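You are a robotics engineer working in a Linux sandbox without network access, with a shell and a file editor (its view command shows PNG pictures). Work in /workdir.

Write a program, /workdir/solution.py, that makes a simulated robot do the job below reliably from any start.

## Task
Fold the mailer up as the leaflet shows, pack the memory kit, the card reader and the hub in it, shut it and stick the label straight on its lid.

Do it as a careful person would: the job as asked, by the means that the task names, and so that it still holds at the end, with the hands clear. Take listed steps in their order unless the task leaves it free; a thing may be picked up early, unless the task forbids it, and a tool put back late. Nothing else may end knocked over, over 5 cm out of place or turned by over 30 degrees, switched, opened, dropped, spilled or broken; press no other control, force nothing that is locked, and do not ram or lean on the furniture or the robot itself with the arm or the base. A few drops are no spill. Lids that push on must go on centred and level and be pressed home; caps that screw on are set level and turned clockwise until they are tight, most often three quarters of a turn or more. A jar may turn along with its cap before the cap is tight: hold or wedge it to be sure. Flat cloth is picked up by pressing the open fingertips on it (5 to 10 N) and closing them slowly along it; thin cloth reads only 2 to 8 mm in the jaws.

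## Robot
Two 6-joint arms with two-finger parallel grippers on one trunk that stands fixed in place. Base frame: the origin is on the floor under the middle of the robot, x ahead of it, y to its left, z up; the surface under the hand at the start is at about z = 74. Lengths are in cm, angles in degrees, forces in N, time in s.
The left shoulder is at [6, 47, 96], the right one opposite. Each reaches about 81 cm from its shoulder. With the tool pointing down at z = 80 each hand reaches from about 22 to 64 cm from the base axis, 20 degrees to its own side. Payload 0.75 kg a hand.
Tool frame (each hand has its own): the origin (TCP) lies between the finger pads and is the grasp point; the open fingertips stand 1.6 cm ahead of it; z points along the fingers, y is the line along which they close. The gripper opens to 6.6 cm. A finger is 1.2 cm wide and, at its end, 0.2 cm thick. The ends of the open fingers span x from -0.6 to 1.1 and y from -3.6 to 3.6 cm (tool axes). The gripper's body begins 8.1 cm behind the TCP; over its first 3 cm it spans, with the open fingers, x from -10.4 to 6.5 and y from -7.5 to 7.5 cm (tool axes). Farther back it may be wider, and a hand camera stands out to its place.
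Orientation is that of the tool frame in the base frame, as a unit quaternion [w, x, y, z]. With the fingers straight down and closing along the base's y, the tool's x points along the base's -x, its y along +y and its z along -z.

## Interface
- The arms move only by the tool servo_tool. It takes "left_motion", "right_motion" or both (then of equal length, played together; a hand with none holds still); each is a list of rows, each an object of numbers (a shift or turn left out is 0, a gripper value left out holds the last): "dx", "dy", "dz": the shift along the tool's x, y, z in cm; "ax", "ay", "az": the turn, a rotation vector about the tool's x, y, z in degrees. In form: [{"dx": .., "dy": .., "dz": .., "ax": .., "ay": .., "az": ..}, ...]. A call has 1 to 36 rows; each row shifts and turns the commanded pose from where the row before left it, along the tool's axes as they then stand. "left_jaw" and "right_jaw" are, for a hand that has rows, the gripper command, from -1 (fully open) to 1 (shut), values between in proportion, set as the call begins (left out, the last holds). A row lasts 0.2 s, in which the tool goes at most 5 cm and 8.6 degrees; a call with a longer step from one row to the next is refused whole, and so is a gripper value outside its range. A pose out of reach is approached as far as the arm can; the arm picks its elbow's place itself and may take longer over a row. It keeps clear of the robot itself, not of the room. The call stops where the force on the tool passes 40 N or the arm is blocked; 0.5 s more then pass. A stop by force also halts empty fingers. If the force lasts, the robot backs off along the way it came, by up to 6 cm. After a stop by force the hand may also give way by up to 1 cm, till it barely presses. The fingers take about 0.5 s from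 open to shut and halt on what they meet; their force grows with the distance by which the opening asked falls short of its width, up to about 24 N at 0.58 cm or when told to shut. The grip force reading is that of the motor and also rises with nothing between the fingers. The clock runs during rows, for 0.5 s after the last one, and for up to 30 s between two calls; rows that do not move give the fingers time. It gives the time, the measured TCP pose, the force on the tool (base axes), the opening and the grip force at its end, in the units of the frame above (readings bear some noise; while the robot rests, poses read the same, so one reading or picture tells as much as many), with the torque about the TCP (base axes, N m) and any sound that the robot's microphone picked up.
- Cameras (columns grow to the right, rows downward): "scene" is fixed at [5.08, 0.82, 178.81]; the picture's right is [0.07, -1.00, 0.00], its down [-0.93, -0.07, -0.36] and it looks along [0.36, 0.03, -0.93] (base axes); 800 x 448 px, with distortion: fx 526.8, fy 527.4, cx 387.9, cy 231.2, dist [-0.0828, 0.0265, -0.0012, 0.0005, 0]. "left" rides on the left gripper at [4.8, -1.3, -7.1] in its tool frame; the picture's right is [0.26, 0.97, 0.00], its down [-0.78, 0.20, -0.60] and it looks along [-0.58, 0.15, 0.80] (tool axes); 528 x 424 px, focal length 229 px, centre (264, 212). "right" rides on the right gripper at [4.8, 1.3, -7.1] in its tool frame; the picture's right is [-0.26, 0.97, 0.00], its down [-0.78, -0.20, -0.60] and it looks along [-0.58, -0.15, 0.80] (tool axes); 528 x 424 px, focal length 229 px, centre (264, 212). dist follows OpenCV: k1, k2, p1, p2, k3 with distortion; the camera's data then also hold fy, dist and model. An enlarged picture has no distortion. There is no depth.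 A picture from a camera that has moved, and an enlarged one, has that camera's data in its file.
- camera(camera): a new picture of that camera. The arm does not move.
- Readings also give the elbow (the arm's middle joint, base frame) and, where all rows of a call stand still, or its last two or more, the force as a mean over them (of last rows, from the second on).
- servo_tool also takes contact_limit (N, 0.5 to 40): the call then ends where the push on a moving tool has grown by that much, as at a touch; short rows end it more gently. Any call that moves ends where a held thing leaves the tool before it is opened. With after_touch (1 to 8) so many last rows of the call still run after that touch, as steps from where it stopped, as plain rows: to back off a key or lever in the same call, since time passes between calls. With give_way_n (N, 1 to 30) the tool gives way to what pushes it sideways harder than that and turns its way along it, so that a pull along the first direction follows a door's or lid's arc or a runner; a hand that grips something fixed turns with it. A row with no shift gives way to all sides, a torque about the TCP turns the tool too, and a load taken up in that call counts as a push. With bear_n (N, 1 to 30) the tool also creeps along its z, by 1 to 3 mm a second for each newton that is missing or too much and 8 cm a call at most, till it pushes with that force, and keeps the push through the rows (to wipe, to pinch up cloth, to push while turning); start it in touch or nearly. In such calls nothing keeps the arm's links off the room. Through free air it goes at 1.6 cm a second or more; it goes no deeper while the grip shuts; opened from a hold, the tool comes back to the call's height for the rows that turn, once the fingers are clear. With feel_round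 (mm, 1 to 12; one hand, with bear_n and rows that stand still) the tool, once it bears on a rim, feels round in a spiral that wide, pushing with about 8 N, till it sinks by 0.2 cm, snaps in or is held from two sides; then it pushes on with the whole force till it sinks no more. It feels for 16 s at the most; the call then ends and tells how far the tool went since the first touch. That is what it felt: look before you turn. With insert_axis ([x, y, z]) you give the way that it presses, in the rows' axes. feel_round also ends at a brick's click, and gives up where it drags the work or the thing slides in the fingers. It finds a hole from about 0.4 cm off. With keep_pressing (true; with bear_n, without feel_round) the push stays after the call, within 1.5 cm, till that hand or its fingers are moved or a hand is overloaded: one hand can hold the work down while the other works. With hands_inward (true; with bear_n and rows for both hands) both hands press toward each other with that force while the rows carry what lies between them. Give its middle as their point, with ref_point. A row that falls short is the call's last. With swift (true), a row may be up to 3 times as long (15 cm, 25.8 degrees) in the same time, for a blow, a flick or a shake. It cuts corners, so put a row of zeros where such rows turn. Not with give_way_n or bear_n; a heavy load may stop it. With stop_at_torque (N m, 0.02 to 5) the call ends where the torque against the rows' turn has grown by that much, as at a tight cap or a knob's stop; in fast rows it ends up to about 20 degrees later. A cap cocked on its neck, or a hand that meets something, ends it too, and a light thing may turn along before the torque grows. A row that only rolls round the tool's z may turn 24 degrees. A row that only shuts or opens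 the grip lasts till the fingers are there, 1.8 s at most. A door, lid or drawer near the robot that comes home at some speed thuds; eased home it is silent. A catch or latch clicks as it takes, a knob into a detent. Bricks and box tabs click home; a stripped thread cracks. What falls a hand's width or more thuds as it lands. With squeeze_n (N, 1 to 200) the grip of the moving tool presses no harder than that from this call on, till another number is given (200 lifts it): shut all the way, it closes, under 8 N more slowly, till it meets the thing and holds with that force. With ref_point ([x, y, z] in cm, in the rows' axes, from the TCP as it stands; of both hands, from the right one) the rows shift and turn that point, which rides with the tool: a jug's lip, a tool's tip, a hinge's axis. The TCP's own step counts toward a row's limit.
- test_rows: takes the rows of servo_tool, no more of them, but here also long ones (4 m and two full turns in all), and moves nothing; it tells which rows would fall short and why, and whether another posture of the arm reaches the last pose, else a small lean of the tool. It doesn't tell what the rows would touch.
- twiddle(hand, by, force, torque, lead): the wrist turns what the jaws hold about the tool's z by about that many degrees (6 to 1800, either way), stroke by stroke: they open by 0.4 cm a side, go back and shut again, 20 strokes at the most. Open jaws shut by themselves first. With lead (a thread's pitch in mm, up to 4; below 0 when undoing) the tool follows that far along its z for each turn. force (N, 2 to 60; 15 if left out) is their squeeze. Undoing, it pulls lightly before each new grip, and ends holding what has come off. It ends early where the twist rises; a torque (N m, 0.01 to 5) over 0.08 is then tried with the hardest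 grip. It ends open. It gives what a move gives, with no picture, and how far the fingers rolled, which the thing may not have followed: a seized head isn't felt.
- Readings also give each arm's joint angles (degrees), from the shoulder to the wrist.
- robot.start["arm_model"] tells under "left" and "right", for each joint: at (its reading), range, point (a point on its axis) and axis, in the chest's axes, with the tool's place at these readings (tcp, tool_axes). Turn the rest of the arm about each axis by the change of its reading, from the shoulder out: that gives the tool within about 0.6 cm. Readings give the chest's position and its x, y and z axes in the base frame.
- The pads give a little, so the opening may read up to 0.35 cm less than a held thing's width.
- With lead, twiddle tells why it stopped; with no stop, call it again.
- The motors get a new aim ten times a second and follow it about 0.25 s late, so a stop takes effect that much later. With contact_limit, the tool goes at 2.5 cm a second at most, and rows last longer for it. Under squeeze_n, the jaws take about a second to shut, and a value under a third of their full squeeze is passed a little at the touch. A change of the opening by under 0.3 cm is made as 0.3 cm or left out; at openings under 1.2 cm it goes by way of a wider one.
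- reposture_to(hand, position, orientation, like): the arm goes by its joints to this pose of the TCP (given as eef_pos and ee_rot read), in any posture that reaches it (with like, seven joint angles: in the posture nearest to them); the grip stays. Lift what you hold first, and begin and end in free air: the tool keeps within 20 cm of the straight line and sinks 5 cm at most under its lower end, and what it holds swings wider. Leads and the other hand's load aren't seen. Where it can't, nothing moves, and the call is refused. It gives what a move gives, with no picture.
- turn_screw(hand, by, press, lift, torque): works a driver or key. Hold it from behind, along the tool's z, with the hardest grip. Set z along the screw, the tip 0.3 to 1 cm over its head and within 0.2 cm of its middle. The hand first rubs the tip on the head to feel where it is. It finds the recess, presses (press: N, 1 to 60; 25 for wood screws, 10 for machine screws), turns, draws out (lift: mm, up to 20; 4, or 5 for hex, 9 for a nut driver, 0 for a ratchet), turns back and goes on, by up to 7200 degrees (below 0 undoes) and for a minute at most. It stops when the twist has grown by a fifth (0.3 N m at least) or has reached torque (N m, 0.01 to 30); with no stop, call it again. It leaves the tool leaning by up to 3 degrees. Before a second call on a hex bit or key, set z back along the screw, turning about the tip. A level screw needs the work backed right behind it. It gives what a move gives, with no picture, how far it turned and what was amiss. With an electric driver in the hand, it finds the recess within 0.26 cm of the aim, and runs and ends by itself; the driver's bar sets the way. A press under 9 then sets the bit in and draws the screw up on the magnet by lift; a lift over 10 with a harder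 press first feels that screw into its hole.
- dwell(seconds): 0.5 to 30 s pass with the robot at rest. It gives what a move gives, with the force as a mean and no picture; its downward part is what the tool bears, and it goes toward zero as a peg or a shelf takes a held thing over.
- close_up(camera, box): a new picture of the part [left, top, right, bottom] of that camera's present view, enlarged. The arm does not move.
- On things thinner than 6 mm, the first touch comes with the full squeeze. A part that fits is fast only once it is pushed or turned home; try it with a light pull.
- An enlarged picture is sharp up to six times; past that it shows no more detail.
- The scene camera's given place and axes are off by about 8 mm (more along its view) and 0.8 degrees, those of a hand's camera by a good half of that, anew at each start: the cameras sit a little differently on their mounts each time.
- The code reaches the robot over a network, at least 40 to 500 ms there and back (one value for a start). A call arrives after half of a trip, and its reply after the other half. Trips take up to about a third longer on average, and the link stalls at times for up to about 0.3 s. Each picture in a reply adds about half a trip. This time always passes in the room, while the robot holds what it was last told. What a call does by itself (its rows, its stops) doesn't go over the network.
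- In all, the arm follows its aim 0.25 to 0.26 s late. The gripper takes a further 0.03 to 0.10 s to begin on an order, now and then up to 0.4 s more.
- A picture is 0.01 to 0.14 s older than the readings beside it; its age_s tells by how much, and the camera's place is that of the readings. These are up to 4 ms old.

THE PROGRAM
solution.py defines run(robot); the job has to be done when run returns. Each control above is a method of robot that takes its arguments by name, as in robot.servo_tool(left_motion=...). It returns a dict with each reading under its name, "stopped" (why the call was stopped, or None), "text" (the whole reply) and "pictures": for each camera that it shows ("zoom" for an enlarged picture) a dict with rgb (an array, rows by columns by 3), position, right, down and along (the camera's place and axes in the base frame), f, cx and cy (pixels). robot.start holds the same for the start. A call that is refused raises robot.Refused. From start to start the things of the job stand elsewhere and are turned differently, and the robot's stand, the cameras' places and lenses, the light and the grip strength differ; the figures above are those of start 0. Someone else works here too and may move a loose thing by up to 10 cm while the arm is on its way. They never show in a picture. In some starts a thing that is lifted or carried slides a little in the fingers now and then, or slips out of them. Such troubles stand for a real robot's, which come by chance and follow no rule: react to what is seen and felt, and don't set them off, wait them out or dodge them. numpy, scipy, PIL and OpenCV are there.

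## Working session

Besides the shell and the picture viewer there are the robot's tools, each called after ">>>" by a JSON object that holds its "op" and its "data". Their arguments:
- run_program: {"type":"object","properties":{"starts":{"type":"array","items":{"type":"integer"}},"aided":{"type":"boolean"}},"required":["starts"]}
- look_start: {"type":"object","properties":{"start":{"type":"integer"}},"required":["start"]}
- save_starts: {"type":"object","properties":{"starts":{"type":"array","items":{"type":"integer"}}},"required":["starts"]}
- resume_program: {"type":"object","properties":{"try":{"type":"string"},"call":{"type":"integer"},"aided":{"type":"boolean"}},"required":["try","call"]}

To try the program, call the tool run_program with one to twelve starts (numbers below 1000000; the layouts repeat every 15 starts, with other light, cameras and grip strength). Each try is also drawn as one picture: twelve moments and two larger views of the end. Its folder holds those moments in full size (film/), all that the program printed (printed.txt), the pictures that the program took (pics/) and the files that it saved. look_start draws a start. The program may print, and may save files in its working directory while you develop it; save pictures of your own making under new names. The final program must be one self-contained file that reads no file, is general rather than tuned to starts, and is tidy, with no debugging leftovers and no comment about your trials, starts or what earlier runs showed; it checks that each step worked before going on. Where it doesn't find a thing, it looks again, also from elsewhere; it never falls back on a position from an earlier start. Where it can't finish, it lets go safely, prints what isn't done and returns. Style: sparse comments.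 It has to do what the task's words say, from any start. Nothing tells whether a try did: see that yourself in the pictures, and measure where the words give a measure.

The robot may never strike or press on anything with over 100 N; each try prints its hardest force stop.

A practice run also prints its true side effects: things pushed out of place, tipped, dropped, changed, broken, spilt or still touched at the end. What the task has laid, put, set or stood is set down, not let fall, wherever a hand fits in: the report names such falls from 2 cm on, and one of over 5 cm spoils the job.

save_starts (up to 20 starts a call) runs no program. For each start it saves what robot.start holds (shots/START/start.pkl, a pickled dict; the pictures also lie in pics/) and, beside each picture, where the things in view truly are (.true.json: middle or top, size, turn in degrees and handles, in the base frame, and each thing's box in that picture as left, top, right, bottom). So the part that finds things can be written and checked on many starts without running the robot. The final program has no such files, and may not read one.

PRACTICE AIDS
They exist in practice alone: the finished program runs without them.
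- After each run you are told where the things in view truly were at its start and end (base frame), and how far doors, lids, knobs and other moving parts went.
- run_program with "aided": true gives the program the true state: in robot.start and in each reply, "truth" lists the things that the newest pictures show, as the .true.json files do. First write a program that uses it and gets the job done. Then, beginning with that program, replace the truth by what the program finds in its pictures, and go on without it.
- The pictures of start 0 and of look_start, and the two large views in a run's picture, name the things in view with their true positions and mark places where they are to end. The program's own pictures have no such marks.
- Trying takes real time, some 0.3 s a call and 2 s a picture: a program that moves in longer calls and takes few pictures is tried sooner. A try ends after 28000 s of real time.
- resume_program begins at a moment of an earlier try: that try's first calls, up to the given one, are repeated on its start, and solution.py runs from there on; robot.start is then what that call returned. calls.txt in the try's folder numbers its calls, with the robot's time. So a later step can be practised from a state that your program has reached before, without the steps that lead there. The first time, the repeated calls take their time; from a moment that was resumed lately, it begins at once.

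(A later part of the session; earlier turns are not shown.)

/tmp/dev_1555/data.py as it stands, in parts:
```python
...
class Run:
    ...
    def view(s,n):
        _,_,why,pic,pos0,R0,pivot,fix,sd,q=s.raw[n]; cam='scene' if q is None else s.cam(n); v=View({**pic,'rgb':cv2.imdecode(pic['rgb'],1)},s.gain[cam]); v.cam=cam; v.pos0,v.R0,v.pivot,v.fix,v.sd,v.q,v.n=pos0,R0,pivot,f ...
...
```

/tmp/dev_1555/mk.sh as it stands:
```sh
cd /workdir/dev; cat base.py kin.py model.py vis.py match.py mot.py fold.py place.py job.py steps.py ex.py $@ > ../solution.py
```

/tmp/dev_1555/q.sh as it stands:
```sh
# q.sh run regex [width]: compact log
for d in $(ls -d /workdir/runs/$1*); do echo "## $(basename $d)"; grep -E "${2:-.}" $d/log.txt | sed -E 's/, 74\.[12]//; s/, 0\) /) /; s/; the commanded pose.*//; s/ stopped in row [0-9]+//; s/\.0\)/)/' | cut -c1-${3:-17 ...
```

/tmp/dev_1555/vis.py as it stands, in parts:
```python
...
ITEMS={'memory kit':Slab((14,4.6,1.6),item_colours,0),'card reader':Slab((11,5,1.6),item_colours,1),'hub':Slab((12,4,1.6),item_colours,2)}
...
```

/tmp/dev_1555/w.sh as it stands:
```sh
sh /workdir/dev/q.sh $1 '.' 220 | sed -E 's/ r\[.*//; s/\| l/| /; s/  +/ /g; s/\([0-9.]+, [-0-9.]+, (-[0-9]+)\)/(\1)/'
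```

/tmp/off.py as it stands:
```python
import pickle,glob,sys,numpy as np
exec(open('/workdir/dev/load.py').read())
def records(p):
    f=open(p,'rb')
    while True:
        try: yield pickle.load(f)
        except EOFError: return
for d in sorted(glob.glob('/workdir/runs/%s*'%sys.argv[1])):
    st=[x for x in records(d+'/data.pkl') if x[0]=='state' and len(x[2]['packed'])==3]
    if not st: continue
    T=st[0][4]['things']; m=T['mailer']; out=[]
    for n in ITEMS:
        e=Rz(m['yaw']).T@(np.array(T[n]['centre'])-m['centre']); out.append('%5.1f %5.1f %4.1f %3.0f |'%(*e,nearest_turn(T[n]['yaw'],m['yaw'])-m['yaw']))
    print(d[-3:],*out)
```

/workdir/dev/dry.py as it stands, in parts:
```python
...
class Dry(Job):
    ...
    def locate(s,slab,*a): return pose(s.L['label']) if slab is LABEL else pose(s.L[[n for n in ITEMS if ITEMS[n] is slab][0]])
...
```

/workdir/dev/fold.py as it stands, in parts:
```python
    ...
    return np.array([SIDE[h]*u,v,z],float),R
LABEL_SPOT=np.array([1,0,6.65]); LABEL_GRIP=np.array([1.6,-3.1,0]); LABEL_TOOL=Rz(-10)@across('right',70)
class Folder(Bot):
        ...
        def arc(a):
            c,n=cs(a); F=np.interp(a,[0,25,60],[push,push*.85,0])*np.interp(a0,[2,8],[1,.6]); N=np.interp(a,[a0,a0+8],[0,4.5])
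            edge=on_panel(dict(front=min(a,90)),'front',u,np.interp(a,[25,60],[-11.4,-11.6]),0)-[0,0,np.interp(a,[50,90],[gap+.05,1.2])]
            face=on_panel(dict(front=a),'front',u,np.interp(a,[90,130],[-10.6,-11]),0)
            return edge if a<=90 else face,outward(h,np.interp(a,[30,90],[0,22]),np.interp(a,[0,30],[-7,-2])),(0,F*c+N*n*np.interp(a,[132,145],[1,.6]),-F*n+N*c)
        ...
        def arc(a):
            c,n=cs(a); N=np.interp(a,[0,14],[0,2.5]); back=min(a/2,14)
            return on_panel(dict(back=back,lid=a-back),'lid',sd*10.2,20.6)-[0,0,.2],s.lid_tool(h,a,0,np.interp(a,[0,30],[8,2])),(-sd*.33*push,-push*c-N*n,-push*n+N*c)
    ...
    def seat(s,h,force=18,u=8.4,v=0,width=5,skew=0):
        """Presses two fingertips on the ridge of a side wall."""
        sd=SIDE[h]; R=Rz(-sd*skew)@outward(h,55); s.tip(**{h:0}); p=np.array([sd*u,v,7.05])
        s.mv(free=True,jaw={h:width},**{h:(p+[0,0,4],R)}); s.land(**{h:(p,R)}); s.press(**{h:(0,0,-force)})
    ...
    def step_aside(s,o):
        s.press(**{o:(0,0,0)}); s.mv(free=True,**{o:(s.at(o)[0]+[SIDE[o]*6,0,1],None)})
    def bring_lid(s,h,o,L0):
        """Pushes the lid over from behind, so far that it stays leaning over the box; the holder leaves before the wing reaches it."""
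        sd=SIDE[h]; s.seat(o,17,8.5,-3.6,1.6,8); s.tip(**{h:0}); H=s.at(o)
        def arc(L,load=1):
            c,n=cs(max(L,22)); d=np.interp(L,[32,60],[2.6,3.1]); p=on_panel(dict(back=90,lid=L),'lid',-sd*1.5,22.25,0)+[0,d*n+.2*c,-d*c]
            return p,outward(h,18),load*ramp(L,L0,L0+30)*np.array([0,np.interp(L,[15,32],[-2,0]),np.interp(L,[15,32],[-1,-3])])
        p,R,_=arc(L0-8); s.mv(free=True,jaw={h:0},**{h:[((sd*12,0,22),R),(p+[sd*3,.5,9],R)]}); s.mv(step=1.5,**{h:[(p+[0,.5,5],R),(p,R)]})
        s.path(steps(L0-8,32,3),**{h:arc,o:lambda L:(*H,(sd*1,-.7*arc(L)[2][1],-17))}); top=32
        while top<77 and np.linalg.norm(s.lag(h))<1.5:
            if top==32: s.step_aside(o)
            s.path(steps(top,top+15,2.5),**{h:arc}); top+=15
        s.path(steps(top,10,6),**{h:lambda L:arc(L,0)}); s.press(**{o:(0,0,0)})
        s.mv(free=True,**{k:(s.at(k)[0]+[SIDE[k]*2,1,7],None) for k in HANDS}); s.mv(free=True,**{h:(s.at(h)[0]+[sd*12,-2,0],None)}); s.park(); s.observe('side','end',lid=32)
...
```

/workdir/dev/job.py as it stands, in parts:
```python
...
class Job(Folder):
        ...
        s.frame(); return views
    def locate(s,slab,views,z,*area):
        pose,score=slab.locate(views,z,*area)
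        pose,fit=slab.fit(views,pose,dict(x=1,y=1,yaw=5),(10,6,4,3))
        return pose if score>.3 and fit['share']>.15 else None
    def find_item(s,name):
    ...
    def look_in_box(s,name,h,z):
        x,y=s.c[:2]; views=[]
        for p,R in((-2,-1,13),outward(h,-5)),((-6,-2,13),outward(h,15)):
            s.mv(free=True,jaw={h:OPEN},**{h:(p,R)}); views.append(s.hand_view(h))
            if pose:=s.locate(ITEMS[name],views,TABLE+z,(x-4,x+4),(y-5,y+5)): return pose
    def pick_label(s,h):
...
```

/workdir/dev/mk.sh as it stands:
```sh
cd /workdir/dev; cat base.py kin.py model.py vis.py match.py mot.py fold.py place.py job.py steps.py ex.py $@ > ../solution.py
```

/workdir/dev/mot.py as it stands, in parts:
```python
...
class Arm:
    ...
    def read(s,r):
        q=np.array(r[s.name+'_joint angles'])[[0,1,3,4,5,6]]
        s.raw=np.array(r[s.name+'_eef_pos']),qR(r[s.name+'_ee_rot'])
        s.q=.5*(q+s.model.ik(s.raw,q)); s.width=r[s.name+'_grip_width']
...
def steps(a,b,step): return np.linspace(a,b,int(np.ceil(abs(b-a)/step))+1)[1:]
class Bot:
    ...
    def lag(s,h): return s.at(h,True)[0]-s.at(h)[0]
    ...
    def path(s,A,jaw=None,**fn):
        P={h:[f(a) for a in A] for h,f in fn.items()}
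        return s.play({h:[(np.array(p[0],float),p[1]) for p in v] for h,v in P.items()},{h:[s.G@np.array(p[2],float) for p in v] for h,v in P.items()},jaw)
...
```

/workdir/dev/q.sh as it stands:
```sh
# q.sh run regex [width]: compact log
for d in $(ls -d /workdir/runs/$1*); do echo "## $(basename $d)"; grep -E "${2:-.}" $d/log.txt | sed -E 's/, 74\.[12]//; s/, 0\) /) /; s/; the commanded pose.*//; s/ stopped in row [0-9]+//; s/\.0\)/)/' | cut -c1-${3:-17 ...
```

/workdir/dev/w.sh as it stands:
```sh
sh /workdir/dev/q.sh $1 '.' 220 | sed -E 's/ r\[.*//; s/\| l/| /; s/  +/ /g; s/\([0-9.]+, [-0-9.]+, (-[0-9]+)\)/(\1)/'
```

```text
truly, at the start (base frame, cm): mailer middle [37.5, 1.9, 74.1], turned -61.0 degrees; memory kit middle [53.1, 40.0, 75.2], turned -151.0 degrees; mailer inside top [37.9, 2.1, 74.3], turned -61.0 degrees; card reader middle [49.4, 46.7, 75.2], turned -151.0 degrees; hub middle [45.7, 53.3, 75.2], turned -151.0 degrees; label middle [40.6, -34.0, 81.5], turned -92.0 degrees; mailer front wall middle [30.0, -2.3, 74.1], turned to 0.0 degrees (shut 90.0, open 0.0); mailer left front ear middle [24.6, 7.8, 74.1], turned to -0.0 degrees (shut 90.0, open 0.0); mailer left outer wall middle [31.5, 12.9, 74.1], turned to -0.0 degrees (shut 90.0, open 0.0); mailer right front ear middle [35.6, -12.2, 74.1], turned to -0.0 degrees (shut 90.0, open 0.0); mailer left wall top middle [29.7, 16.1, 74.1], turned to 0.0 degrees (shut 90.0, open 0.0); mailer right outer wall middle [43.6, -9.1, 74.1], turned to -0.0 degrees (shut 90.0, open 0.0); mailer back wall middle [45.1, 6.1, 74.1], turned to -0.0 degrees (shut 90.0, open 0.0); order tray middle [49.4, 46.7, 74.4], turned -151.0 degrees; mailer left inner wall middle [28.0, 19.2, 74.1], turned to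 0.0 degrees (shut 90.0, open 0.0); mailer left back ear middle [39.5, 16.0, 74.1], turned to 0.0 degrees (shut 90.0, open 0.0)
truly, at the end (base frame, cm): mailer middle [34.9, 8.7, 74.1], turned -83.0 degrees; label middle [35.4, 7.9, 80.6], turned -82.0 degrees; mailer right wall top middle [36.0, -0.2, 80.6], turned to 94.5 degrees (shut 90.0, open 0.0); mailer left wall top middle [33.8, 17.7, 80.6], turned to 93.8 degrees (shut 90.0, open 0.0); mailer right outer wall middle [36.1, -0.5, 77.4], turned to 89.6 degrees (shut 90.0, open 0.0); mailer left outer wall middle [33.8, 18.0, 77.4], turned to 89.6 degrees (shut 90.0, open 0.0); mailer right lid wing middle [36.1, 0.7, 78.0], turned to 90.6 degrees (shut 90.0, open 0.0); mailer left lid wing middle [34.1, 16.8, 78.0], turned to 92.4 degrees (shut 90.0, open 0.0); mailer right inner wall middle [36.0, 0.2, 77.4], turned to 84.8 degrees (shut 90.0, open 0.0); mailer left inner wall middle [33.9, 17.3, 77.4], turned to 85.5 degrees (shut 90.0, open 0.0); mailer lid middle [35.0, 8.8, 80.4], turned to 91.5 degrees (shut 90.0, open 0.0); mailer front wall middle [29.5, 8.1, 77.4], turned to 89.4 degrees (shut 90.0, open 0.0); mailer tuck flap middle [29.8, 8.1, 77.3], turned to 88.1 degrees (shut 90.0, open 0.0); mailer back wall middle [40.2, 9.4, 77.4], turned to 91.0 degrees (shut 90.0, open 0.0); label feeder middle [44.9, -34.1, 77.7], turned -92.0 degrees; order tray middle [49.4, 46.7, 74.4], turned -151.0 degrees
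truly, parts that move: mailer front wall turns from 90 (shut) to 0 (open) degrees: 0 at the start, 0 to 143.6 on the way, 89.4 at the end; mailer left front ear turns from 90 (shut) to 0 (open) degrees: -0 at the start, -19.5 to 166.6 on the way, 89.5 at the end; mailer left outer wall turns from 90 (shut) to 0 (open) degrees: -0 at the start, -0 to 90.4 on the way, 89.6 at the end; mailer right front ear turns from 90 (shut) to 0 (open) degrees: -0 at the start, -19.5 to 172 on the way, 89.5 at the end; mailer left wall top turns from 90 (shut) to 0 (open) degrees: 0 at the start, -0.8 to 98.2 on the way, 93.8 at the end; mailer right outer wall turns from 90 (shut) to 0 (open) degrees: -0 at the start, -0.1 to 90.4 on the way, 89.6 at the end; mailer back wall turns from 90 (shut) to 0 (open) degrees: -0 at the start, -0 to 111.7 on the way, 91 at the end; mailer left inner wall turns from 90 (shut) to 0 (open) degrees: 0 at the start, -0.1 to 106.5 on the way, 85.5 at the end

start 177: the program ran to its end; ended at 1400 s after 811 calls; force stops 0; side effects: none; picture: runs/120_start177/film.png
truly, at the start (base frame, cm): mailer middle [38.7, 5.8, 74.1], turned -56.0 degrees; memory kit middle [45.8, 43.3, 75.2], turned -101.0 degrees; mailer inside top [39.1, 6.0, 74.3], turned -56.0 degrees; card reader middle [38.3, 44.7, 75.2], turned -101.0 degrees; hub middle [30.9, 46.2, 75.2], turned -101.0 degrees; label middle [45.8, -33.6, 81.5], turned -78.0 degrees; mailer front wall middle [31.6, 0.9, 74.1], turned to 0.0 degrees (shut 90.0, open 0.0); order tray middle [38.3, 44.7, 74.4], turned -101.0 degrees; mailer left front ear middle [25.3, 10.4, 74.1], turned to -0.0 degrees (shut 90.0, open 0.0); mailer right front ear middle [38.1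, -8.4, 74.1], turned to -0.0 degrees (shut 90.0, open 0.0); mailer left outer wall middle [31.6, 16.2, 74.1], turned to -0.0 degrees (shut 90.0, open 0.0); mailer left wall top middle [29.6, 19.2, 74.1], turned to 0.0 degrees (shut 90.0, open 0.0); mailer right outer wall middle [45.8, -4.6, 74.1], turned to -0.0 degrees (shut 90.0, open 0.0); mailer back wall middle [45.9, 10.7, 74.1], turned to -0.0 degrees (shut 90.0, open 0.0); mailer left inner wall middle [27.6, 22.1, 74.1], turned to 0.0 degrees (shut 90.0, open 0.0); mailer left back ear middle [39.3, 20.0, 74.1], turned to 0.0 degrees (shut 90.0, open 0.0)
truly, at the end (base frame, cm): mailer middle [35.2, 9.4, 74.1], turned -85.0 degrees; label middle [35.5, 8.5, 80.6], turned -85.0 degrees; mailer right wall top middle [36.0, 0.4, 80.6], turned to 93.8 degrees (shut 90.0, open 0.0); mailer left wall top middle [34.5, 18.4, 80.6], turned to 94.1 degrees (shut 90.0, open 0.0); mailer right outer wall middle [36.0, 0.1, 77.4], turned to 89.6 degrees (shut 90.0, open 0.0); mailer right lid wing middle [36.0, 1.3, 78.0], turned to 91.1 degrees (shut 90.0, open 0.0); mailer left outer wall middle [34.4, 18.7, 77.4], turned to 89.6 degrees (shut 90.0, open 0.0); mailer right inner wall middle [35.9, 0.8, 77.4], turned to 85.5 degrees (shut 90.0, open 0.0); mailer left lid wing middle [34.7, 17.5, 78.0], turned to 92.1 degrees (shut 90.0, open 0.0); mailer left inner wall middle [34.5, 18.0, 77.4], turned to 85.3 degrees (shut 90.0, open 0.0); mailer lid middle [35.3, 9.4, 80.4], turned to 91.5 degrees (shut 90.0, open 0.0); mailer front wall middle [29.8, 8.9, 77.4], turned to 89.4 degrees (shut 90.0, open 0.0); mailer back wall middle [40.5, 9.8, 77.4], turned to 91.0 degrees (shut 90.0, open 0.0); order tray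 middle [38.3, 44.7, 74.4], turned -101.0 degrees; label feeder middle [50.0, -32.7, 77.7], turned -78.0 degrees
truly, parts that move: mailer front wall turns from 90 (shut) to 0 (open) degrees: 0 at the start, 0 to 145.2 on the way, 89.4 at the end; mailer left front ear turns from 90 (shut) to 0 (open) degrees: -0 at the start, -24.2 to 170.4 on the way, 89.5 at the end; mailer right front ear turns from 90 (shut) to 0 (open) degrees: -0 at the start, -24.2 to 168.4 on the way, 89.5 at the end; mailer left outer wall turns from 90 (shut) to 0 (open) degrees: -0 at the start, -0.8 to 90.5 on the way, 89.6 at the end; mailer left wall top turns from 90 (shut) to 0 (open) degrees: 0 at the start, -0.5 to 99.4 on the way, 94.1 at the end; mailer right outer wall turns from 90 (shut) to 0 (open) degrees: -0 at the start, -0 to 90.4 on the way, 89.6 at the end; mailer back wall turns from 90 (shut) to 0 (open) degrees: -0 at the start, -0 to 116.2 on the way, 91 at the end; mailer left inner wall turns from 90 (shut) to 0 (open) degrees: 0 at the start, 0 to 96.7 on the way, 85.3 at the end

start 179: the program ran to its end; ended at 1380 s after 829 calls; force stops 0; side effects: none; picture: runs/120_start179/film.png
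truly, at the start (base frame, cm): mailer middle [33.7, -0.5, 74.1], turned -118.0 degrees; memory kit middle [39.8, 47.2, 75.2], turned 44.0 degrees; mailer inside top [34.1, -0.7, 74.3], turned -118.0 degrees; card reader middle [45.1, 41.7, 75.2], turned 44.0 degrees; hub middle [50.3, 36.2, 75.2], turned 44.0 degrees; label middle [43.1, -30.3, 81.5], turned -96.0 degrees; mailer back wall middle [41.4, -4.5, 74.1], turned to -0.0 degrees (shut 90.0, open 0.0); mailer front wall middle [26.1, 3.5, 74.1], turned to 0.0 degrees (shut 90.0, open 0.0); mailer left outer wall middle [39.5, 10.7, 74.1], turned to -0.0 degrees (shut 90.0, open 0.0); mailer left back ear middle [46.5, 5.7, 74.1], turned to 0.0 degrees (shut 90.0, open 0.0); mailer right outer wall middle [27.9, -11.7, 74.1], turned to -0.0 degrees (shut 90.0, open 0.0); mailer left front ear middle [31.4, 13.5, 74.1], turned to -0.0 degrees (shut 90.0, open 0.0); mailer right back ear middle [36.0, -14.5, 74.1], turned to 0.0 degrees (shut 90.0, open 0.0); mailer left wall top middle [41.2, 13.9, 74.1], turned to 0.0 degrees (shut 90.0, open 0.0); mailer right front ear middle [20.9, -6.7, 74.1], turned to -0.0 degrees (shut 90.0, open 0.0); mailer lid middle [48.9, -8.4, 74.1], turned to -0.0 degrees (shut 90.0, open 0.0)
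truly, at the end (base frame, cm): mailer middle [35.2, 8.8, 74.1], turned -83.0 degrees; label middle [35.7, 8.2, 80.6], turned -82.0 degrees; mailer right wall top middle [36.4, -0.1, 80.6], turned to 93.8 degrees (shut 90.0, open 0.0); mailer left wall top middle [34.1, 17.8, 80.6], turned to 93.7 degrees (shut 90.0, open 0.0); mailer right outer wall middle [36.4, -0.5, 77.4], turned to 89.6 degrees (shut 90.0, open 0.0); mailer left outer wall middle [34.1, 18.1, 77.4], turned to 89.6 degrees (shut 90.0, open 0.0); mailer right lid wing middle [36.4, 0.7, 78.0], turned to 90.3 degrees (shut 90.0, open 0.0); mailer left lid wing middle [34.4, 16.9, 78.0], turned to 92.2 degrees (shut 90.0, open 0.0); mailer right inner wall middle [36.3, 0.2, 77.4], turned to 85.6 degrees (shut 90.0, open 0.0); mailer left inner wall middle [34.1, 17.4, 77.4], turned to 85.7 degrees (shut 90.0, open 0.0); mailer lid middle [35.3, 8.8, 80.4], turned to 91.5 degrees (shut 90.0, open 0.0); mailer front wall middle [29.8, 8.1, 77.4], turned to 89.4 degrees (shut 90.0, open 0.0); mailer back wall middle [40.5, 9.5, 77.4], turned to 91.0 degrees (shut 90.0, open 0.0); order tray middle [45.1, 41.7, 74.4], turned 44.0 degrees; label feeder middle [47.3, -30.8, 77.7], turned -96.0 degrees; mailer leaflet middle [78.3, -2.3, 87.3], turned -106.0 degrees
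truly, parts that move: mailer back wall turns from 90 (shut) to 0 (open) degrees: -0 at the start, -0 to 113.1 on the way, 91 at the end; mailer front wall turns from 90 (shut) to 0 (open) degrees: 0 at the start, 0 to 150.2 on the way, 89.4 at the end; mailer left outer wall turns from 90 (shut) to 0 (open) degrees: -0 at the start, -0 to 90.6 on the way, 89.6 at the end; mailer left back ear turns from 90 (shut) to 0 (open) degrees: 0 at the start, -77.4 to 164.8 on the way, 89.5 at the end; mailer right outer wall turns from 90 (shut) to 0 (open) degrees: -0 at the start, -0 to 90.4 on the way, 89.6 at the end; mailer left front ear turns from 90 (shut) to 0 (open) degrees: -0 at the start, -39.3 to 168.3 on the way, 89.5 at the end; mailer right back ear turns from 90 (shut) to 0 (open) degrees: 0 at the start, -38.5 to 145 on the way, 89.5 at the end; mailer left wall top turns from 90 (shut) to 0 (open) degrees: 0 at the start, -0.8 to 98.1 on the way, 93.7 at the end
```

```bash
cd /workdir/dev; sh s.sh 120; python off.py 120; sh q.sh 120 'grip lock_tabs|force|stopp' 150 | grep -v "left the tool" | tr '\n' ' ' | sed 's/## /\n/g; s/  */ /g' | cut -c1-420; rm -rf bak; mkdir bak; cp base.py kin.py model.py vis.py match.py mot.py fold.py place.py job.py steps.py main.py ex.py bak/
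```

```text
165: 0 0 0 1 1 2 3 4 5 6 7 7 7 8 8 8 9 10 11 12 13 14 15 15 15 16  DONE t1276
166: 0 0 1 1 2 3 4 5 6 7 7 7 8 8 8 9 10 11 12 13 14 15 15 15 15 15 16  DONE t1506
167: 0 0 1 1 2 3 4 5 6 7 7 7 8 8 8 9 10 11 12 13 14 15 15 15 16  DONE t1234
168: 0 0 1 1 2 3 4 5 6 7 7 7 8 8 8 9 10 11 12 13 14 14 15 15 15 16  DONE t1359
169: 0 0 1 1 2 2 3 4 5 6 7 7 7 8 8 8 9 10 11 12 13 14 15 15 15 16  DONE t1531
170: 0 0 1 1 2 2 3 4 5 6 7 7 7 8 8 8 9 10 11 12 13 14 15 15 15 16  DONE t1312
171: 0 0 1 1 2 3 4 5 6 7 7 7 8 8 8 9 10 11 12 13 14 15 15 15 16  DONE t1356
172: 0 0 1 1 2 2 3 4 5 6 7 7 7 8 8 8 9 10 11 12 13 14 15 15 15 16  DONE t1468
173: 0 0 1 1 2 2 3 4 5 6 7 7 7 8 8 8 9 10 11 12 13 14 15 15 15 16  DONE t1429
174: 0 0 1 1 2 3 4 5 6 7 7 7 8 8 8 9 10 11 12 13 14 15 15 15 16  DONE t1397
177: 0 0 1 1 2 3 4 5 6 7 7 7 8 8 8 9 10 11 12 13 14 15 15 15 16  DONE t1399
179: 0 0 1 1 2 3 4 5 6 7 7 7 8 8 8 9 10 11 12 13 13 14 15 15 15 16  DONE t1379
165   0.3  -0.1  1.0   1 |   0.0  -0.3  2.6   0 |  -0.1  -0.4  4.2   0 |
166   0.3   0.4  1.0   1 |  -0.2  -0.2  2.6   1 |  -0.3  -0.5  4.2   1 |
167  -0.5   0.2  0.9   0 |  -0.7   0.4  2.5   0 |   0.2   0.4  4.1  -1 |
168  -0.1   0.4  1.0   0 |   0.2   0.4  2.6   1 |  -0.4   0.0  4.2   0 |
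169   0.3   0.4  1.0   0 |   0.0   0.7  2.6   0 |  -0.0   0.8  4.2   1 |
170   0.3  -0.0  1.0   1 |  -0.1  -0.2  2.6   1 |  -0.3  -0.1  4.2   1 |
171  -0.1  -0.3  1.0   0 |  -0.4   0.0  2.6   0 |  -0.7   0.6  4.2   0 |
172   0.1  -0.1  1.0   0 |  -0.2   0.0  2.6   0 |  -0.1  -0.2  4.2   0 |
173   0.2   0.2  1.0   0 |   0.0   0.0  2.6   0 |  -0.1  -0.0  4.2   0 |
174   0.0   0.1  1.0   0 |   0.0   0.2  2.6   1 |  -0.4   0.0  4.2   0 |
177   0.0   0.2  1.0   0 |  -0.4  -0.1  2.6   0 |  -0.6   0.0  4.2   0 |
179  -0.3   0.5  1.0   0 |  -0.3   0.2  2.6   0 |  -0.4  -0.2  4.2   0 |

120_start165 grip lock_tabs 1.78 [0.5 0.2 1.7] grip lock_tabs 1.81 [-0.6 0. 1.1] 
120_start166 grip lock_tabs 1.87 [0.6 0.3 1.3] grip lock_tabs 1.92 [-0.8 -0.4 0.9] 
120_start167 !! 235 fold_ear (right hand): the force on the tool passed its limit at 45 N grip lock_tabs 1.80 [ 0.6 -0. 1.1] grip lock_tabs 1.80 [-0.6 -0. 1.3] 
120_start168 grip lock_tabs 1.80 [0.7 0.2 1.5] grip lock_tabs 1.77 [-0.7 -0.5 0.9] 
120_start169 grip lock_tabs 1.82 [ 0.7 -0.1 0.8] grip lock_tabs 1.78 [-0.8 0.1 1.8] 
120_start170 grip lock_tabs 1.89 [0.6 0. 0.9] grip lock_tabs 1.79 [-0.4 -0.2 0.9] 
120_start171 grip lock_tabs 1.78 [0.6 0.2 1.5] grip lock_tabs 1.82 [-0.6 -0. 1.1] 
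120_start172 grip lock_tabs 1.86 [0.6 0.2 1. ] grip lock_tabs 1.68 [-0.8 0.1 1.5] 
120_start173 grip lock_tabs 1.85 [ 0.7 -0.1 1. ] grip lock_tabs 1.75 [-0.7 -0.5 0.9] 
120_start174 grip lock_tabs 1.77 [ 0.7 -0. 1.3] grip lock_tabs 1.80 [-0.6 -0. 1. ] 
120_start177 grip lock_tabs 1.87 [0.5 0.1 1. ] grip lock_tabs 1.72 [-0.9 0.4 1.8] 
120_start179 grip lock_tabs 1.82 [ 0.7 -0.1 0.9] grip lock_tabs 1.75 [-0.7 0.4 1.6] 
```

```bash
cd /workdir/dev; f(){ awk "/^== .* \[$2\]/{p=1} /^== .* \[$3\]/{p=0} p" /workdir/runs/120_start$1/log.txt | sed -E 's/; the commanded pose.*//' | cut -c1-${4:-190}; }; echo 168; f 168 14 15; echo 179; f 179 13 14; echo 166; f 166 15 16; echo 167; f 167 2 4 | grep -v click
```

```text
168
== 21 [14] packing the hub call 625 t1041
   fit sight_item hub x=60.2 y=39.8 yaw=82.8 z=74.0 51 0.75 true (60.5, 39.9, 75.2, 82.0, 0)
   fit sight_item hub x=60.4 y=40.1 yaw=82.0 z=74.2 52 0.81 true (60.5, 39.9, 75.2, 82.0, 0)
  !! 635 pack stopped in row 8 (left hand): the held thing left the tool
   fit locate hub x=33.6 y=12.5 yaw=-87.9 z=77.5 22 0.41 true (52.8, 37.7, 75.4, 83.0, 2)
   fit locate hub x=29.4 y=10.9 yaw=-114.4 z=77.5 9 0.07 true (52.8, 37.7, 75.4, 83.0, 2)
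   fit locate hub x=53.1 y=38.2 yaw=-95.2 z=74.3 135 0.66 true (52.8, 37.7, 75.4, 83.0, 2)
  pack t1083 (33.2, 8.3, 74.1, -88.0, 0) d(0.1 0.3 0.7) topR=81(89) innerR=98(82)
== 22 [14] packing the hub call 650 t1083
   fit sight_item hub x=52.7 y=37.6 yaw=84.2 z=74.3 50 0.74 true (52.8, 37.7, 75.4, 83.0, 2)
   fit sight_item hub x=52.7 y=38.0 yaw=84.0 z=74.3 53 0.83 true (52.8, 37.7, 75.4, 83.0, 2)
   fit in_hand hub x=33.9 y=8.1 z=82.9 yaw=93.0 pitch=0 30 0.54 true (33.6, 8.7, 84.0, 92.0, 2)
   set_down 3.91
   fit locate hub x=33.4 y=8.7 yaw=-87.4 z=77.5 46 0.68 true (33.2, 8.7, 78.3, 92.0, 0)
  pack t1128 (33.2, 8.3, 74.1, -88.0, 0) d(0.1 0.3 0.6) topR=81(89) innerR=98(82)
179
== 20 [13] packing the card reader call 595 t986
   move x=35.9 y=9.2 yaw=-89.2 > x=37.0 y=12.0 yaw=-90.0
   grip carry 0.22 [-0.   0.1 -0.1]
  position t1005 (37.4, 10.8, 74.1, -90.0, 0) d(-0.8 1.1 0.2) topR=82(64)
   fit sight_item card reader x=43.7 y=42.6 yaw=224.0 z=74.4 54 0.77 true (45.1, 41.7, 75.2, 44.0, 0)
   fit sight_item card reader x=43.6 y=42.6 yaw=223.8 z=74.3 56 0.80 true (45.1, 41.7, 75.2, 44.0, 0)
  !! 619 pack stopped in row 4 (left hand): the held thing left the tool
   fit locate card reader x=40.4 y=10.3 yaw=-18.5 z=75.9 5 0.07 true (45.0, 41.7, 75.2, 40.0, 0)
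   fit locate card reader x=39.7 y=6.9 yaw=-101.5 z=75.9 4 0.03 true (45.0, 41.7, 75.2, 40.0, 0)
   fit locate card reader x=43.7 y=42.6 yaw=-140.2 z=74.3 156 0.74 true (45.0, 41.7, 75.2, 40.0, 0)
  pack t1051 (37.4, 10.8, 74.1, -90.0, 0) d(-0.8 1.1 0.2) topR=82(64)
== 21 [13] packing the card reader call 634 t1051
   fit sight_item card reader x=43.6 y=42.5 yaw=220.1 z=74.3 54 0.77 true (45.0, 41.7, 75.2, 40.0, 0)
   fit sight_item card reader x=43.6 y=42.5 yaw=219.9 z=74.3 57 0.81 true (45.0, 41.7, 75.2, 40.0, 0)
   fit in_hand card reader x=37.0 y=12.0 z=82.5 yaw=91.0 pitch=-0 41 0.69 true (37.7, 11.2, 83.3, -90.0, 0)
   set_down 4.89
   fit locate card reader x=36.8 y=11.9 yaw=-90.0 z=75.9 44 0.63 true (37.6, 11.2, 76.7, -90.0, 0)
  pack t1099 (37.4, 10.8, 74.1, -90.0, 0) d(-0.8 1.1 0.2) topR=82(64)
166
== 22 [15] shutting the lid call 645 t1129
   seat right other width 6.60 lag [-0.05  0.01 -0.03]
   aside [-0.1  0.1 -0.4]
  bring_lid t1175 (30.9, 8.3, 74.1, -75.0, 0) d(0.1 0.1 0.2) lid=7 topR=95(83) wingR=91(78)
== 23 [15] shutting the lid call 670 t1175
   seat right other width 6.60 lag [-0.07 -0.12 -0.17]
   aside [-0.1  0.2 -0.2]
  bring_lid t1223 (26.3, 3.7, 74.1, -67.0, 0) d(0.1 0.0 0.5) lid=7(11) topR=95(83) wingR=91(76)
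== 24 [15] shutting the lid call 695 t1223
   move x=28.7 y=3.9 yaw=-76.3 > x=31.0 y=4.0 yaw=-86.0
  position t1248 (31.1, 3.9, 74.1, -81.0, 0) d(0.1 0.1 -0.0) topR=94(83) wingR=91(82) innerL=85(96)
   seat right other width 6.60 lag [ 0.1   0.03 -0.09]
   aside [-0.1  0.4 -0.5]
  bring_lid t1291 (30.0, 2.5, 74.1, -76.0, 0) d(0.1 0.1 0.3) lid=(33) topR=94(83) wingR=91(83) innerL=85(96)
== 25 [15] shutting the lid call 735 t1291
   seat right other width 6.60 lag [-0.16 -0.17 -0.26]
   aside [-0.1  0.6 -0.2]
  tuck_lid t1347 (28.8, 2.3, 74.1, -75.0, 0) d(0.2 0.0 0.5) lid=(85) flap=(101) topR=94(83) wingR=90(76)
== 26 [15] shutting the lid call 768 t1347
   move x=30.0 y=2.7 yaw=-80.3 > x=31.0 y=3.0 yaw=-86.0
  position t1370 (31.1, 3.0, 74.1, -85.0, 0) d(0.1 -0.1 0.5) topR=94(83) wingR=90(76)
  press_lid t1397 (31.2, 2.9, 74.1, -85.0, 0) d(0.1 -0.0 0.5) lid=(87) flap=(104) topR=94(83) wingR=90(77) innerL=85(94)
167
== 5 [2] folding the left front ear in call 179 t255
   move x=34.5 y=0.0 yaw=-85.6 > x=37.0 y=0.0 yaw=-90.0
   grip carry 0.25 [0.  0.2 0. ]
  position t276 (36.4, -0.1, 74.1, -90.0, 0) d(0.3 -0.0 0.0) front=(84) earBR=-38
  fold_ear t314 (36.5, -0.1, 74.1, -90.0, 0) d(0.3 0.0 0.0) front=72 back=85 lid=-36 earFL=94(89)
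== 6 [3] folding the left back ear in call 213 t314
  fold_ear t345 (36.5, -0.1, 74.1, -90.0, 0) d(0.2 0.0 0.1) back=80 earBL=90
```

```bash
cd /workdir/dev; cat > v10.py <<'E'
exec(open('/workdir/dev/data.py').read())
for name in sys.argv[1:]:
    r=Run(name); out=[]; st=None
    for x in r.all:
        if x[0]=='obs': st=x[3]
        if x[0]=='slab' and x[2]=='locate' and x[1] in ITEMS and st and r.raw[x[3][0]][2]=='look_in_box':
            V=[r.view(n) for n in x[3]]; cx,cy=st['x'],st['y']; pose,score=ITEMS[x[1]].locate(V,x[4]['z'],(cx-4,cx+4),(cy-5,cy+5))
            out.append('%s%d:%.2f%s'%(x[1][0],len(V),score,'' if np.hypot(x[5]['centre'][0]-cx,x[5]['centre'][1]-cy)<5 else '(out)'))
    print(name,*out,flush=True)
E
(timeout 570 python v10.py 120_start16{5,6,7,8,9} 120_start170 > /tmp/t1.txt & timeout 570 python v10.py 120_start17{1,2,3,4,7,9} > /tmp/t2.txt; wait); cat /tmp/t1.txt /tmp/t2.txt; sh q.sh 120 'bring_lid|tuck_lid|press_lid' 200 | sed -E 's/ d\([^)]*\)//; s/ (top|inner|ear|outer)[A-Z]+=[-0-9()]+//g; s/ t[0-9]+//' | tr '\n' ' ' | sed 's/## /\n/g; s/  */ /g; s/_lid//g'
```

```text
120_start165 m1:0.58 c1:0.48 h1:0.50
120_start166 m1:0.56 c1:0.46 h1:0.41
120_start167 m1:0.45 c1:0.30 h1:0.44
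120_start168 m1:0.56 c1:0.49 h1:0.07(out) h2:0.01(out) h1:0.52
120_start169 m1:0.54 c1:0.44 h1:0.51
120_start170 m1:0.58 c1:0.48 h1:0.49
120_start171 m1:0.60 c1:0.54 h1:0.37
120_start172 m1:0.64 c1:0.51 h1:0.41
120_start173 m1:0.54 c1:0.45 h1:0.49
120_start174 m1:0.57 c1:0.43 h1:0.51
120_start177 m1:0.44 c1:0.47 h1:0.28 h2:0.29
120_start179 m1:0.55 c1:0.09(out) c2:0.04(out) c1:0.55 h1:0.45

120_start165 bring (36.1, 12.1, -85) lid=(30) wingR=90(76) tuck (34.3, 12.3, -83) lid=(74) flap=(94) wingR=90(75) press (34.3, 12.3, -83) lid=(87) flap=(88) wingR=90(76) 
120_start166 bring (30.9, 8.3, -75) lid=7 wingR=91(78) bring (26.3, 3.7, -67) lid=7(11) wingR=91(76) bring (30.0, 2.5, -76) lid=(33) wingR=91(83) tuck (28.8, 2.3, -75) lid=(85) flap=(101) wingR=90(76) press (31.2, 2.9, -85) lid=(87) flap=(104) wingR=90(77) 
120_start167 bring (31.9, 4.8, -85) lid=(30) tuck (30.3, 4.9, -84) lid=(73) flap=(95) press (30.2, 4.9, -84) lid=(88) flap=(88) 
120_start168 bring (32.1, 7.1, -82) lid=(32) tuck (31.1, 7.2, -82) lid=(85) flap=(94) press (31.3, 6.9, -81) lid=(88) flap=(88) 
120_start169 bring (31.9, 7.4, -81) lid=(33) tuck (29.9, 7.4, -78) lid=(75) flap=(102) wingL=93(106) press (37.9, 11.4, -86) lid=(88) flap=(88) wingL=93(106) 
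120_start170 bring (35.8, 10.2, -82) lid=(31) wingR=90(72) tuck (34.7, 10.3, -82) lid=(81) flap=(91) wingR=91(76) press (34.8, 10.1, -82) lid=(80) flap=(88) wingR=91(75) 
120_start171 bring (34.0, 9.0, -78) lid=29 wingR=91(82) tuck (31.8, 8.8, -77) lid=(71) flap=(96) wingR=91(82) press (37.8, 11.2, -90) lid=(90) flap=(88) wingR=91(82) 
120_start172 bring (35.9, 10.3, -87) lid=(31) tuck (34.7, 10.5, -86) lid=(88) flap=(98) press (34.8, 10.3, -85) lid=(86) flap=(88) 
120_start173 bring (35.3, 13.9, -89) lid=(32) tuck (33.4, 14.1, -87) lid=(84) flap=(94) press (33.4, 14.1, -87) lid=(85) flap=(87) 
120_start174 bring (35.5, 9.6, -84) lid=(32) wingR=91(111) tuck (34.3, 9.6, -83) lid=(87) flap=(94) wingR=91(111) press (34.4, 9.5, -83) lid=(88) flap=(88) wingR=91(111) 
120_start177 bring (35.5, 9.9, -86) lid=(32) tuck (34.8, 10.1, -85) lid=(85) flap=(94) press (34.8, 10.0, -85) lid=(87) flap=(88) 
120_start179 bring (35.9, 9.7, -84) lid=(29) wingR=90(67) tuck (34.4, 9.8, -83) lid=(84) flap=(89) wingR=90(76) press (34.5, 9.6, -82) lid=(88) flap=(86) wingR=90(77) 
```

```bash
cd /workdir/dev; python - <<'E'
t=open('job.py').read()
t=t.replace("""    def locate(s,slab,views,z,*area):
        pose,score=slab.locate(views,z,*area)
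        pose,fit=slab.fit(views,pose,dict(x=1,y=1,yaw=5),(10,6,4,3))
        return pose if score>.3 and fit['share']>.15 else None""","""    def locate(s,slab,views,z,*area,least=.3):
        pose,score=slab.locate(views,z,*area)
        pose,fit=slab.fit(views,pose,dict(x=1,y=1,yaw=5),(10,6,4,3))
        return pose if score>least and fit['share']>.15 else None""")
t=t.replace("(x-4,x+4),(y-5,y+5)): return pose","(x-4,x+4),(y-5,y+5),least=.19): return pose")
open('job.py','w').write(t)
t=open('fold.py').read()
t=t.replace("LABEL_SPOT=np.array([1,0,6.65])","LABEL_SPOT=np.array([1,-.3,6.65])")
open('fold.py','w').write(t)
E
cat > cfg.py <<'E'
ORACLE=False; RESUME=['120_start166']; MORE=1; WATCH=('bring_lid',); EVERY=3; PEEK=('scene','right')
def ZOOM(s,tag): return [0,0,8],26
E
sh mk.sh cfg.py; grep -B4 "^== 22" /workdir/runs/120_start166/log.txt | cut -c1-200
```

```text
   fit in_hand hub x=37.1 y=11.6 z=82.7 yaw=90.8 pitch=-1 34 0.58 true (37.0, 12.0, 83.7, 91.0, 0)
   set_down 3.89
   fit locate hub x=36.9 y=11.9 yaw=-89.6 z=77.5 41 0.60 true (36.4, 12.0, 78.3, 91.0, 0)
  pack t1129 (36.9, 11.7, 74.1, -90.0, 0) d(0.1 0.1 0.6) topR=94(83)
== 22 [15] shutting the lid call 645 t1129
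```

>>> {"op": "resume_program", "data": {"try": "runs/120_start166", "call": 645, "aided": true}}

```text
start 166: the program ran to its end; ended at 1213 s after 77 calls; force stops 0; side effects: none; picture: runs/121_start166/film.png
truly, at the start (base frame, cm): mailer middle [36.8, 7.6, 74.1], turned -113.0 degrees; memory kit middle [42.1, 39.2, 75.2], turned 92.0 degrees; mailer inside top [37.2, 7.4, 74.3], turned -113.0 degrees; card reader middle [49.7, 39.4, 75.2], turned 92.0 degrees; hub middle [57.3, 39.6, 75.2], turned 92.0 degrees; label middle [43.1, -29.7, 81.5], turned -119.0 degrees; mailer left inner wall middle [44.5, 25.7, 74.1], turned to 0.0 degrees (shut 90.0, open 0.0); mailer left wall top middle [43.1, 22.5, 74.1], turned to 0.0 degrees (shut 90.0, open 0.0); mailer left front ear middle [33.4, 21.4, 74.1], turned to -0.0 degrees (shut 90.0, open 0.0); order tray middle [49.7, 39.4, 74.4], turned 92.0 degrees; mailer left outer wall middle [41.7, 19.2, 74.1], turned to -0.0 degrees (shut 90.0, open 0.0); mailer right front ear middle [24.5, 0.4, 74.1], turned to -0.0 degrees (shut 90.0, open 0.0); mailer right outer wall middle [31.9, -4.0, 74.1], turned to -0.0 degrees (shut 90.0, open 0.0); mailer right wall top middle [30.5, -7.3, 74.1], turned to 0.0 degrees (shut 90.0, open 0.0); mailer right inner wall middle [29.1, -10.6, 74.1], turned to 0.0 degrees (shut 90.0, open 0.0); mailer left back ear middle [49.1, 14.8, 74.1], turned to 0.0 degrees (shut 90.0, open 0.0)
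truly, at the end (base frame, cm): mailer middle [30.9, 7.9, 74.2], turned -79.0 degrees; memory kit middle [31.4, 8.1, 75.1], turned 100.0 degrees; mailer inside top [31.3, 8.0, 74.3], turned -79.0 degrees; card reader middle [30.7, 8.5, 76.7], turned 100.0 degrees; hub middle [30.4, 8.5, 78.3], turned 101.0 degrees; label middle [43.1, -29.7, 81.5], turned -119.0 degrees; mailer right lid wing middle [34.5, 0.3, 85.5], turned to 91.4 degrees (shut 90.0, open 0.0); mailer right wall top middle [32.6, -0.9, 80.6], turned to 94.8 degrees (shut 90.0, open 0.0); mailer right outer wall middle [32.6, -1.3, 77.4], turned to 89.6 degrees (shut 90.0, open 0.0); mailer right front ear middle [29.6, -1.5, 77.3], turned to 89.5 degrees (shut 90.0, open 0.0); mailer right inner wall middle [32.5, -0.6, 77.4], turned to 84.6 degrees (shut 90.0, open 0.0); mailer left lid wing middle [31.5, 16.3, 85.5], turned to 92.1 degrees (shut 90.0, open 0.0); mailer left wall top middle [29.2, 16.8, 80.6], turned to 94.7 degrees (shut 90.0, open 0.0); mailer tuck flap middle [31.9, 8.1, 91.8], turned to 65.1 degrees (shut 90.0, open 0.0); mailer lid middle [35.3, 8.8, 85.8], turned to 7.0 degrees (shut 90.0, open 0.0); mailer left outer wall middle [29.1, 17.1, 77.4], turned to 89.6 degrees (shut 90.0, open 0.0)
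truly, parts that move: mailer left inner wall turns from 90 (shut) to 0 (open) degrees: 0 at the start, 0 to 107.1 on the way, 84.7 at the end; mailer left wall top turns from 90 (shut) to 0 (open) degrees: 0 at the start, 0 to 98.1 on the way, 94.7 at the end; mailer left front ear turns from 90 (shut) to 0 (open) degrees: -0 at the start, -43.1 to 172 on the way, 89.5 at the end; mailer left outer wall turns from 90 (shut) to 0 (open) degrees: -0 at the start, -1.1 to 90.6 on the way, 89.6 at the end; mailer right front ear turns from 90 (shut) to 0 (open) degrees: -0 at the start, -43.1 to 168.9 on the way, 89.5 at the end; mailer right outer wall turns from 90 (shut) to 0 (open) degrees: -0 at the start, -0 to 90.4 on the way, 89.6 at the end; mailer right wall top turns from 90 (shut) to 0 (open) degrees: 0 at the start, 0 to 99.5 on the way, 94.8 at the end; mailer right inner wall turns from 90 (shut) to 0 (open) degrees: 0 at the start, 0 to 106.6 on the way, 84.6 at the end
```

```bash
cd /workdir/dev; sh w.sh 121 | cut -c1-200; ls /workdir/runs/121_start166/pics | grep png | tr '\n' ' ' | cut -c1-900
```

```text
## 121_start166
resume 120_start166 22 0.9
== 22 [15] shutting the lid call 645 t1129
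 seat right other width 6.60 lag [-0.05 0.01 -0.03]
 . bring_lid -37 (-88) lid=-35 | [ 1.6 13.1 12.3][ 0.1 0.1 -0.1][ 7 11 1]
 . bring_lid -29 (-88) lid=-26 | [ 1.6 11.7 13.1][ 0.1 0.1 -0.2][ 6 10 0]
 . bring_lid -20 (-88) lid=-18 | [ 1.5 10.3 13.6][ 0. 0. -0.3][ 6 12 0]
 . bring_lid -11 (-88) lid=-9 | [ 1.6 8.5 14. ][ 0.1 -0.2 -0.4][ 6 10 1]
 . bring_lid -3 (-88) lid=-0 | [ 1.6 6.9 14.1][ 0.1 -0.3 -0.4][ 7 10 0]
 . bring_lid 6 (-88) lid=8 | [ 1.7 5.3 14. ][ 0.2 -0.3 -0.5][ 7 9 -1]
 . bring_lid 15 (-88) lid=17 | [ 1.7 3.7 13.8][ 0.2 -0.4 -0.5][ 7 8 -1]
 . bring_lid 23 (-88) lid=24 | [ 1.5 2.4 13.4][ 0. -0.2 -0.4][ 6 9 -1]
 . bring_lid 32 (-88) lid=32 | [ 1.4 1.6 12.8][-0.1 0.1 -0.5][6 8 0]
 aside [-0.1 0.1 -0.5]
 . bring_lid 40 (-77) lid=22 | [ 1.3 0.9 12.2][-0.2 0.1 -0.4][ 5 8 -1]
 . bring_lid 47 (-77) lid=30 | [ 1.3 0.3 11.4][-0.2 0.2 -0.4][ 6 8 -1]
 . bring_lid 54 (-73) | [ 1.3 -0.3 10.7][-0.2 0.1 -0.4][-1 2 0]
 . bring_lid 62 (-77) lid=20 | [ 1.4 -0.9 9.8][-0.1 -0. -0.3][0 3 3]
 . bring_lid 70 (-79) | [ 1.4 -1.3 9. ][-0.1 0. -0.3][1 2 4]
 . bring_lid 77 (-78) flap=68 | [ 1.3 -1.3 8.4][-0.2 0.4 0. ][0 2 6]
 . bring_lid 60 (-79) lid=12 flap=65 | [ 1.4 -0.8 10.2][-0.1 -0. -0.2][ 0 0 -5]
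 . bring_lid 44 (-79) lid=7 | [ 1.5 0.4 12. ][-0. -0. -0.2][ 1 0 -5]
 . bring_lid 27 (-79) | [ 1.5 2.3 13.7][-0. 0.1 0.1][-6 -7 0]
 . bring_lid 10 (-79) | [ 1.5 5. 14.4][-0. 0.1 -0. ][-6 -7 0]
 bring_lid t1212 (-79) d(0.1 0.1 -0.1) lid=7 topR=95(83)
STUCK more
705_zoom.png 714_zoom.png 715_right.png 717_zoom.png 718_right.png 720_zoom.png 721_right.png 723_zoom.png 724_right.png 726_zoom.png 727_right.png 729_zoom.png 730_right.png 732_zoom.png 733_right.png 735_zoom.png 736_right.png 738_zoom.png 739_right.png 744_zoom.png 745_right.png 747_zoom.png 748_right.png 750_zoom.png 751_right.png 753_zoom.png 754_right.png 756_zoom.png 757_right.png 759_zoom.png 760_right.png 762_zoom.png 763_right.png 765_zoom.png 766_right.png 768_zoom.png 769_right.png 771_zoom.png 772_right.png 778_left.png 779_right.png 781_left.png 782_right.png 783_zoom.png 
```

```bash
cd /workdir/dev; python - <<'E'
t=open('fold.py').read()
t=t.replace("s.seat(o,17,8.5,-3.6,1.6,8)","s.seat(o,17,8.75,-3.4,2,8)")
t=t.replace("""        s.path(steps(L0-8,32,3),**{h:arc,o:lambda L:(*H,(sd*1,-.7*arc(L)[2][1],-17))}); top=32
        while top<77 and np.linalg.norm(s.lag(h))<1.5:
            if top==32: s.step_aside(o)
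            s.path(steps(top,top+15,2.5),**{h:arc}); top+=15
""","""        s.path(steps(L0-8,47,3),**{h:arc,o:lambda L:(*H,(sd*1,-.7*arc(L)[2][1],-17))}); s.step_aside(o); top=47
        while top<77 and np.linalg.norm(s.lag(h))<1.5: s.path(steps(top,top+15,2.5),**{h:arc}); top+=15
""")
t=t.replace("so far that it stays leaning over the box; the holder leaves before the wing reaches it.","so far that it stays leaning over the box.")
open('fold.py','w').write(t)
E
sh mk.sh cfg.py
```

```text
(no output)
```

>>> {"op": "resume_program", "data": {"try": "runs/120_start166", "call": 645, "aided": true}}

```text
start 166: the program ran to its end; ended at 1211 s after 74 calls; force stops 0; side effects: none; picture: runs/122_start166/film.png
truly, at the start (base frame, cm): mailer middle [36.8, 7.6, 74.1], turned -113.0 degrees; memory kit middle [42.1, 39.2, 75.2], turned 92.0 degrees; mailer inside top [37.2, 7.4, 74.3], turned -113.0 degrees; card reader middle [49.7, 39.4, 75.2], turned 92.0 degrees; hub middle [57.3, 39.6, 75.2], turned 92.0 degrees; label middle [43.1, -29.7, 81.5], turned -119.0 degrees; mailer left inner wall middle [44.5, 25.7, 74.1], turned to 0.0 degrees (shut 90.0, open 0.0); mailer left wall top middle [43.1, 22.5, 74.1], turned to 0.0 degrees (shut 90.0, open 0.0); mailer left front ear middle [33.4, 21.4, 74.1], turned to -0.0 degrees (shut 90.0, open 0.0); order tray middle [49.7, 39.4, 74.4], turned 92.0 degrees; mailer left outer wall middle [41.7, 19.2, 74.1], turned to -0.0 degrees (shut 90.0, open 0.0); mailer right front ear middle [24.5, 0.4, 74.1], turned to -0.0 degrees (shut 90.0, open 0.0); mailer right outer wall middle [31.9, -4.0, 74.1], turned to -0.0 degrees (shut 90.0, open 0.0); mailer right wall top middle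 [30.5, -7.3, 74.1], turned to 0.0 degrees (shut 90.0, open 0.0); mailer right inner wall middle [29.1, -10.6, 74.1], turned to 0.0 degrees (shut 90.0, open 0.0); mailer left back ear middle [49.1, 14.8, 74.1], turned to 0.0 degrees (shut 90.0, open 0.0)
truly, at the end (base frame, cm): mailer middle [36.9, 11.8, 74.1], turned -90.0 degrees; card reader middle [36.7, 12.0, 76.7], turned 91.0 degrees; hub middle [36.4, 12.1, 78.3], turned 91.0 degrees; label middle [43.1, -29.7, 81.5], turned -119.0 degrees; mailer left lid wing middle [37.0, 19.9, 83.4], turned to 92.2 degrees (shut 90.0, open 0.0); mailer right lid wing middle [37.1, 3.6, 83.4], turned to 91.6 degrees (shut 90.0, open 0.0); mailer left wall top middle [36.8, 20.8, 80.6], turned to 94.7 degrees (shut 90.0, open 0.0); mailer right wall top middle [36.9, 2.7, 80.6], turned to 94.0 degrees (shut 90.0, open 0.0); mailer left outer wall middle [36.8, 21.1, 77.4], turned to 89.6 degrees (shut 90.0, open 0.0); mailer right outer wall middle [36.9, 2.4, 77.4], turned to 89.6 degrees (shut 90.0, open 0.0); mailer left inner wall middle [36.8, 20.4, 77.4], turned to 84.7 degrees (shut 90.0, open 0.0); mailer tuck flap middle [33.1, 11.7, 88.5], turned to 64.8 degrees (shut 90.0, open 0.0); mailer lid middle [39.0, 11.8, 84.9], turned to 35.4 degrees (shut 90.0, open 0.0); mailer front wall middle [31.5, 11.7, 77.4], turned to 89.9 degrees (shut 90.0, open 0.0); order tray middle [49.7, 39.4, 74.4], turned 92.0 degrees; mailer back wall middle [42.2, 11.8, 77.4], turned to 91.2 degrees (shut 90.0, open 0.0)
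truly, parts that move: mailer left inner wall turns from 90 (shut) to 0 (open) degrees: 0 at the start, 0 to 84.7 on the way, 84.7 at the end; mailer left wall top turns from 90 (shut) to 0 (open) degrees: 0 at the start, 0 to 94.7 on the way, 94.7 at the end; mailer left front ear turns from 90 (shut) to 0 (open) degrees: -0 at the start, -0 to 89.5 on the way, 89.5 at the end; mailer left outer wall turns from 90 (shut) to 0 (open) degrees: -0 at the start, -0 to 89.6 on the way, 89.6 at the end; mailer right front ear turns from 90 (shut) to 0 (open) degrees: -0 at the start, -0 to 90.1 on the way, 89.8 at the end; mailer right outer wall turns from 90 (shut) to 0 (open) degrees: -0 at the start, -0 to 90.4 on the way, 89.6 at the end; mailer right wall top turns from 90 (shut) to 0 (open) degrees: 0 at the start, 0 to 94.5 on the way, 94 at the end; mailer right inner wall turns from 90 (shut) to 0 (open) degrees: 0 at the start, 0 to 85.4 on the way, 85.4 at the end
```

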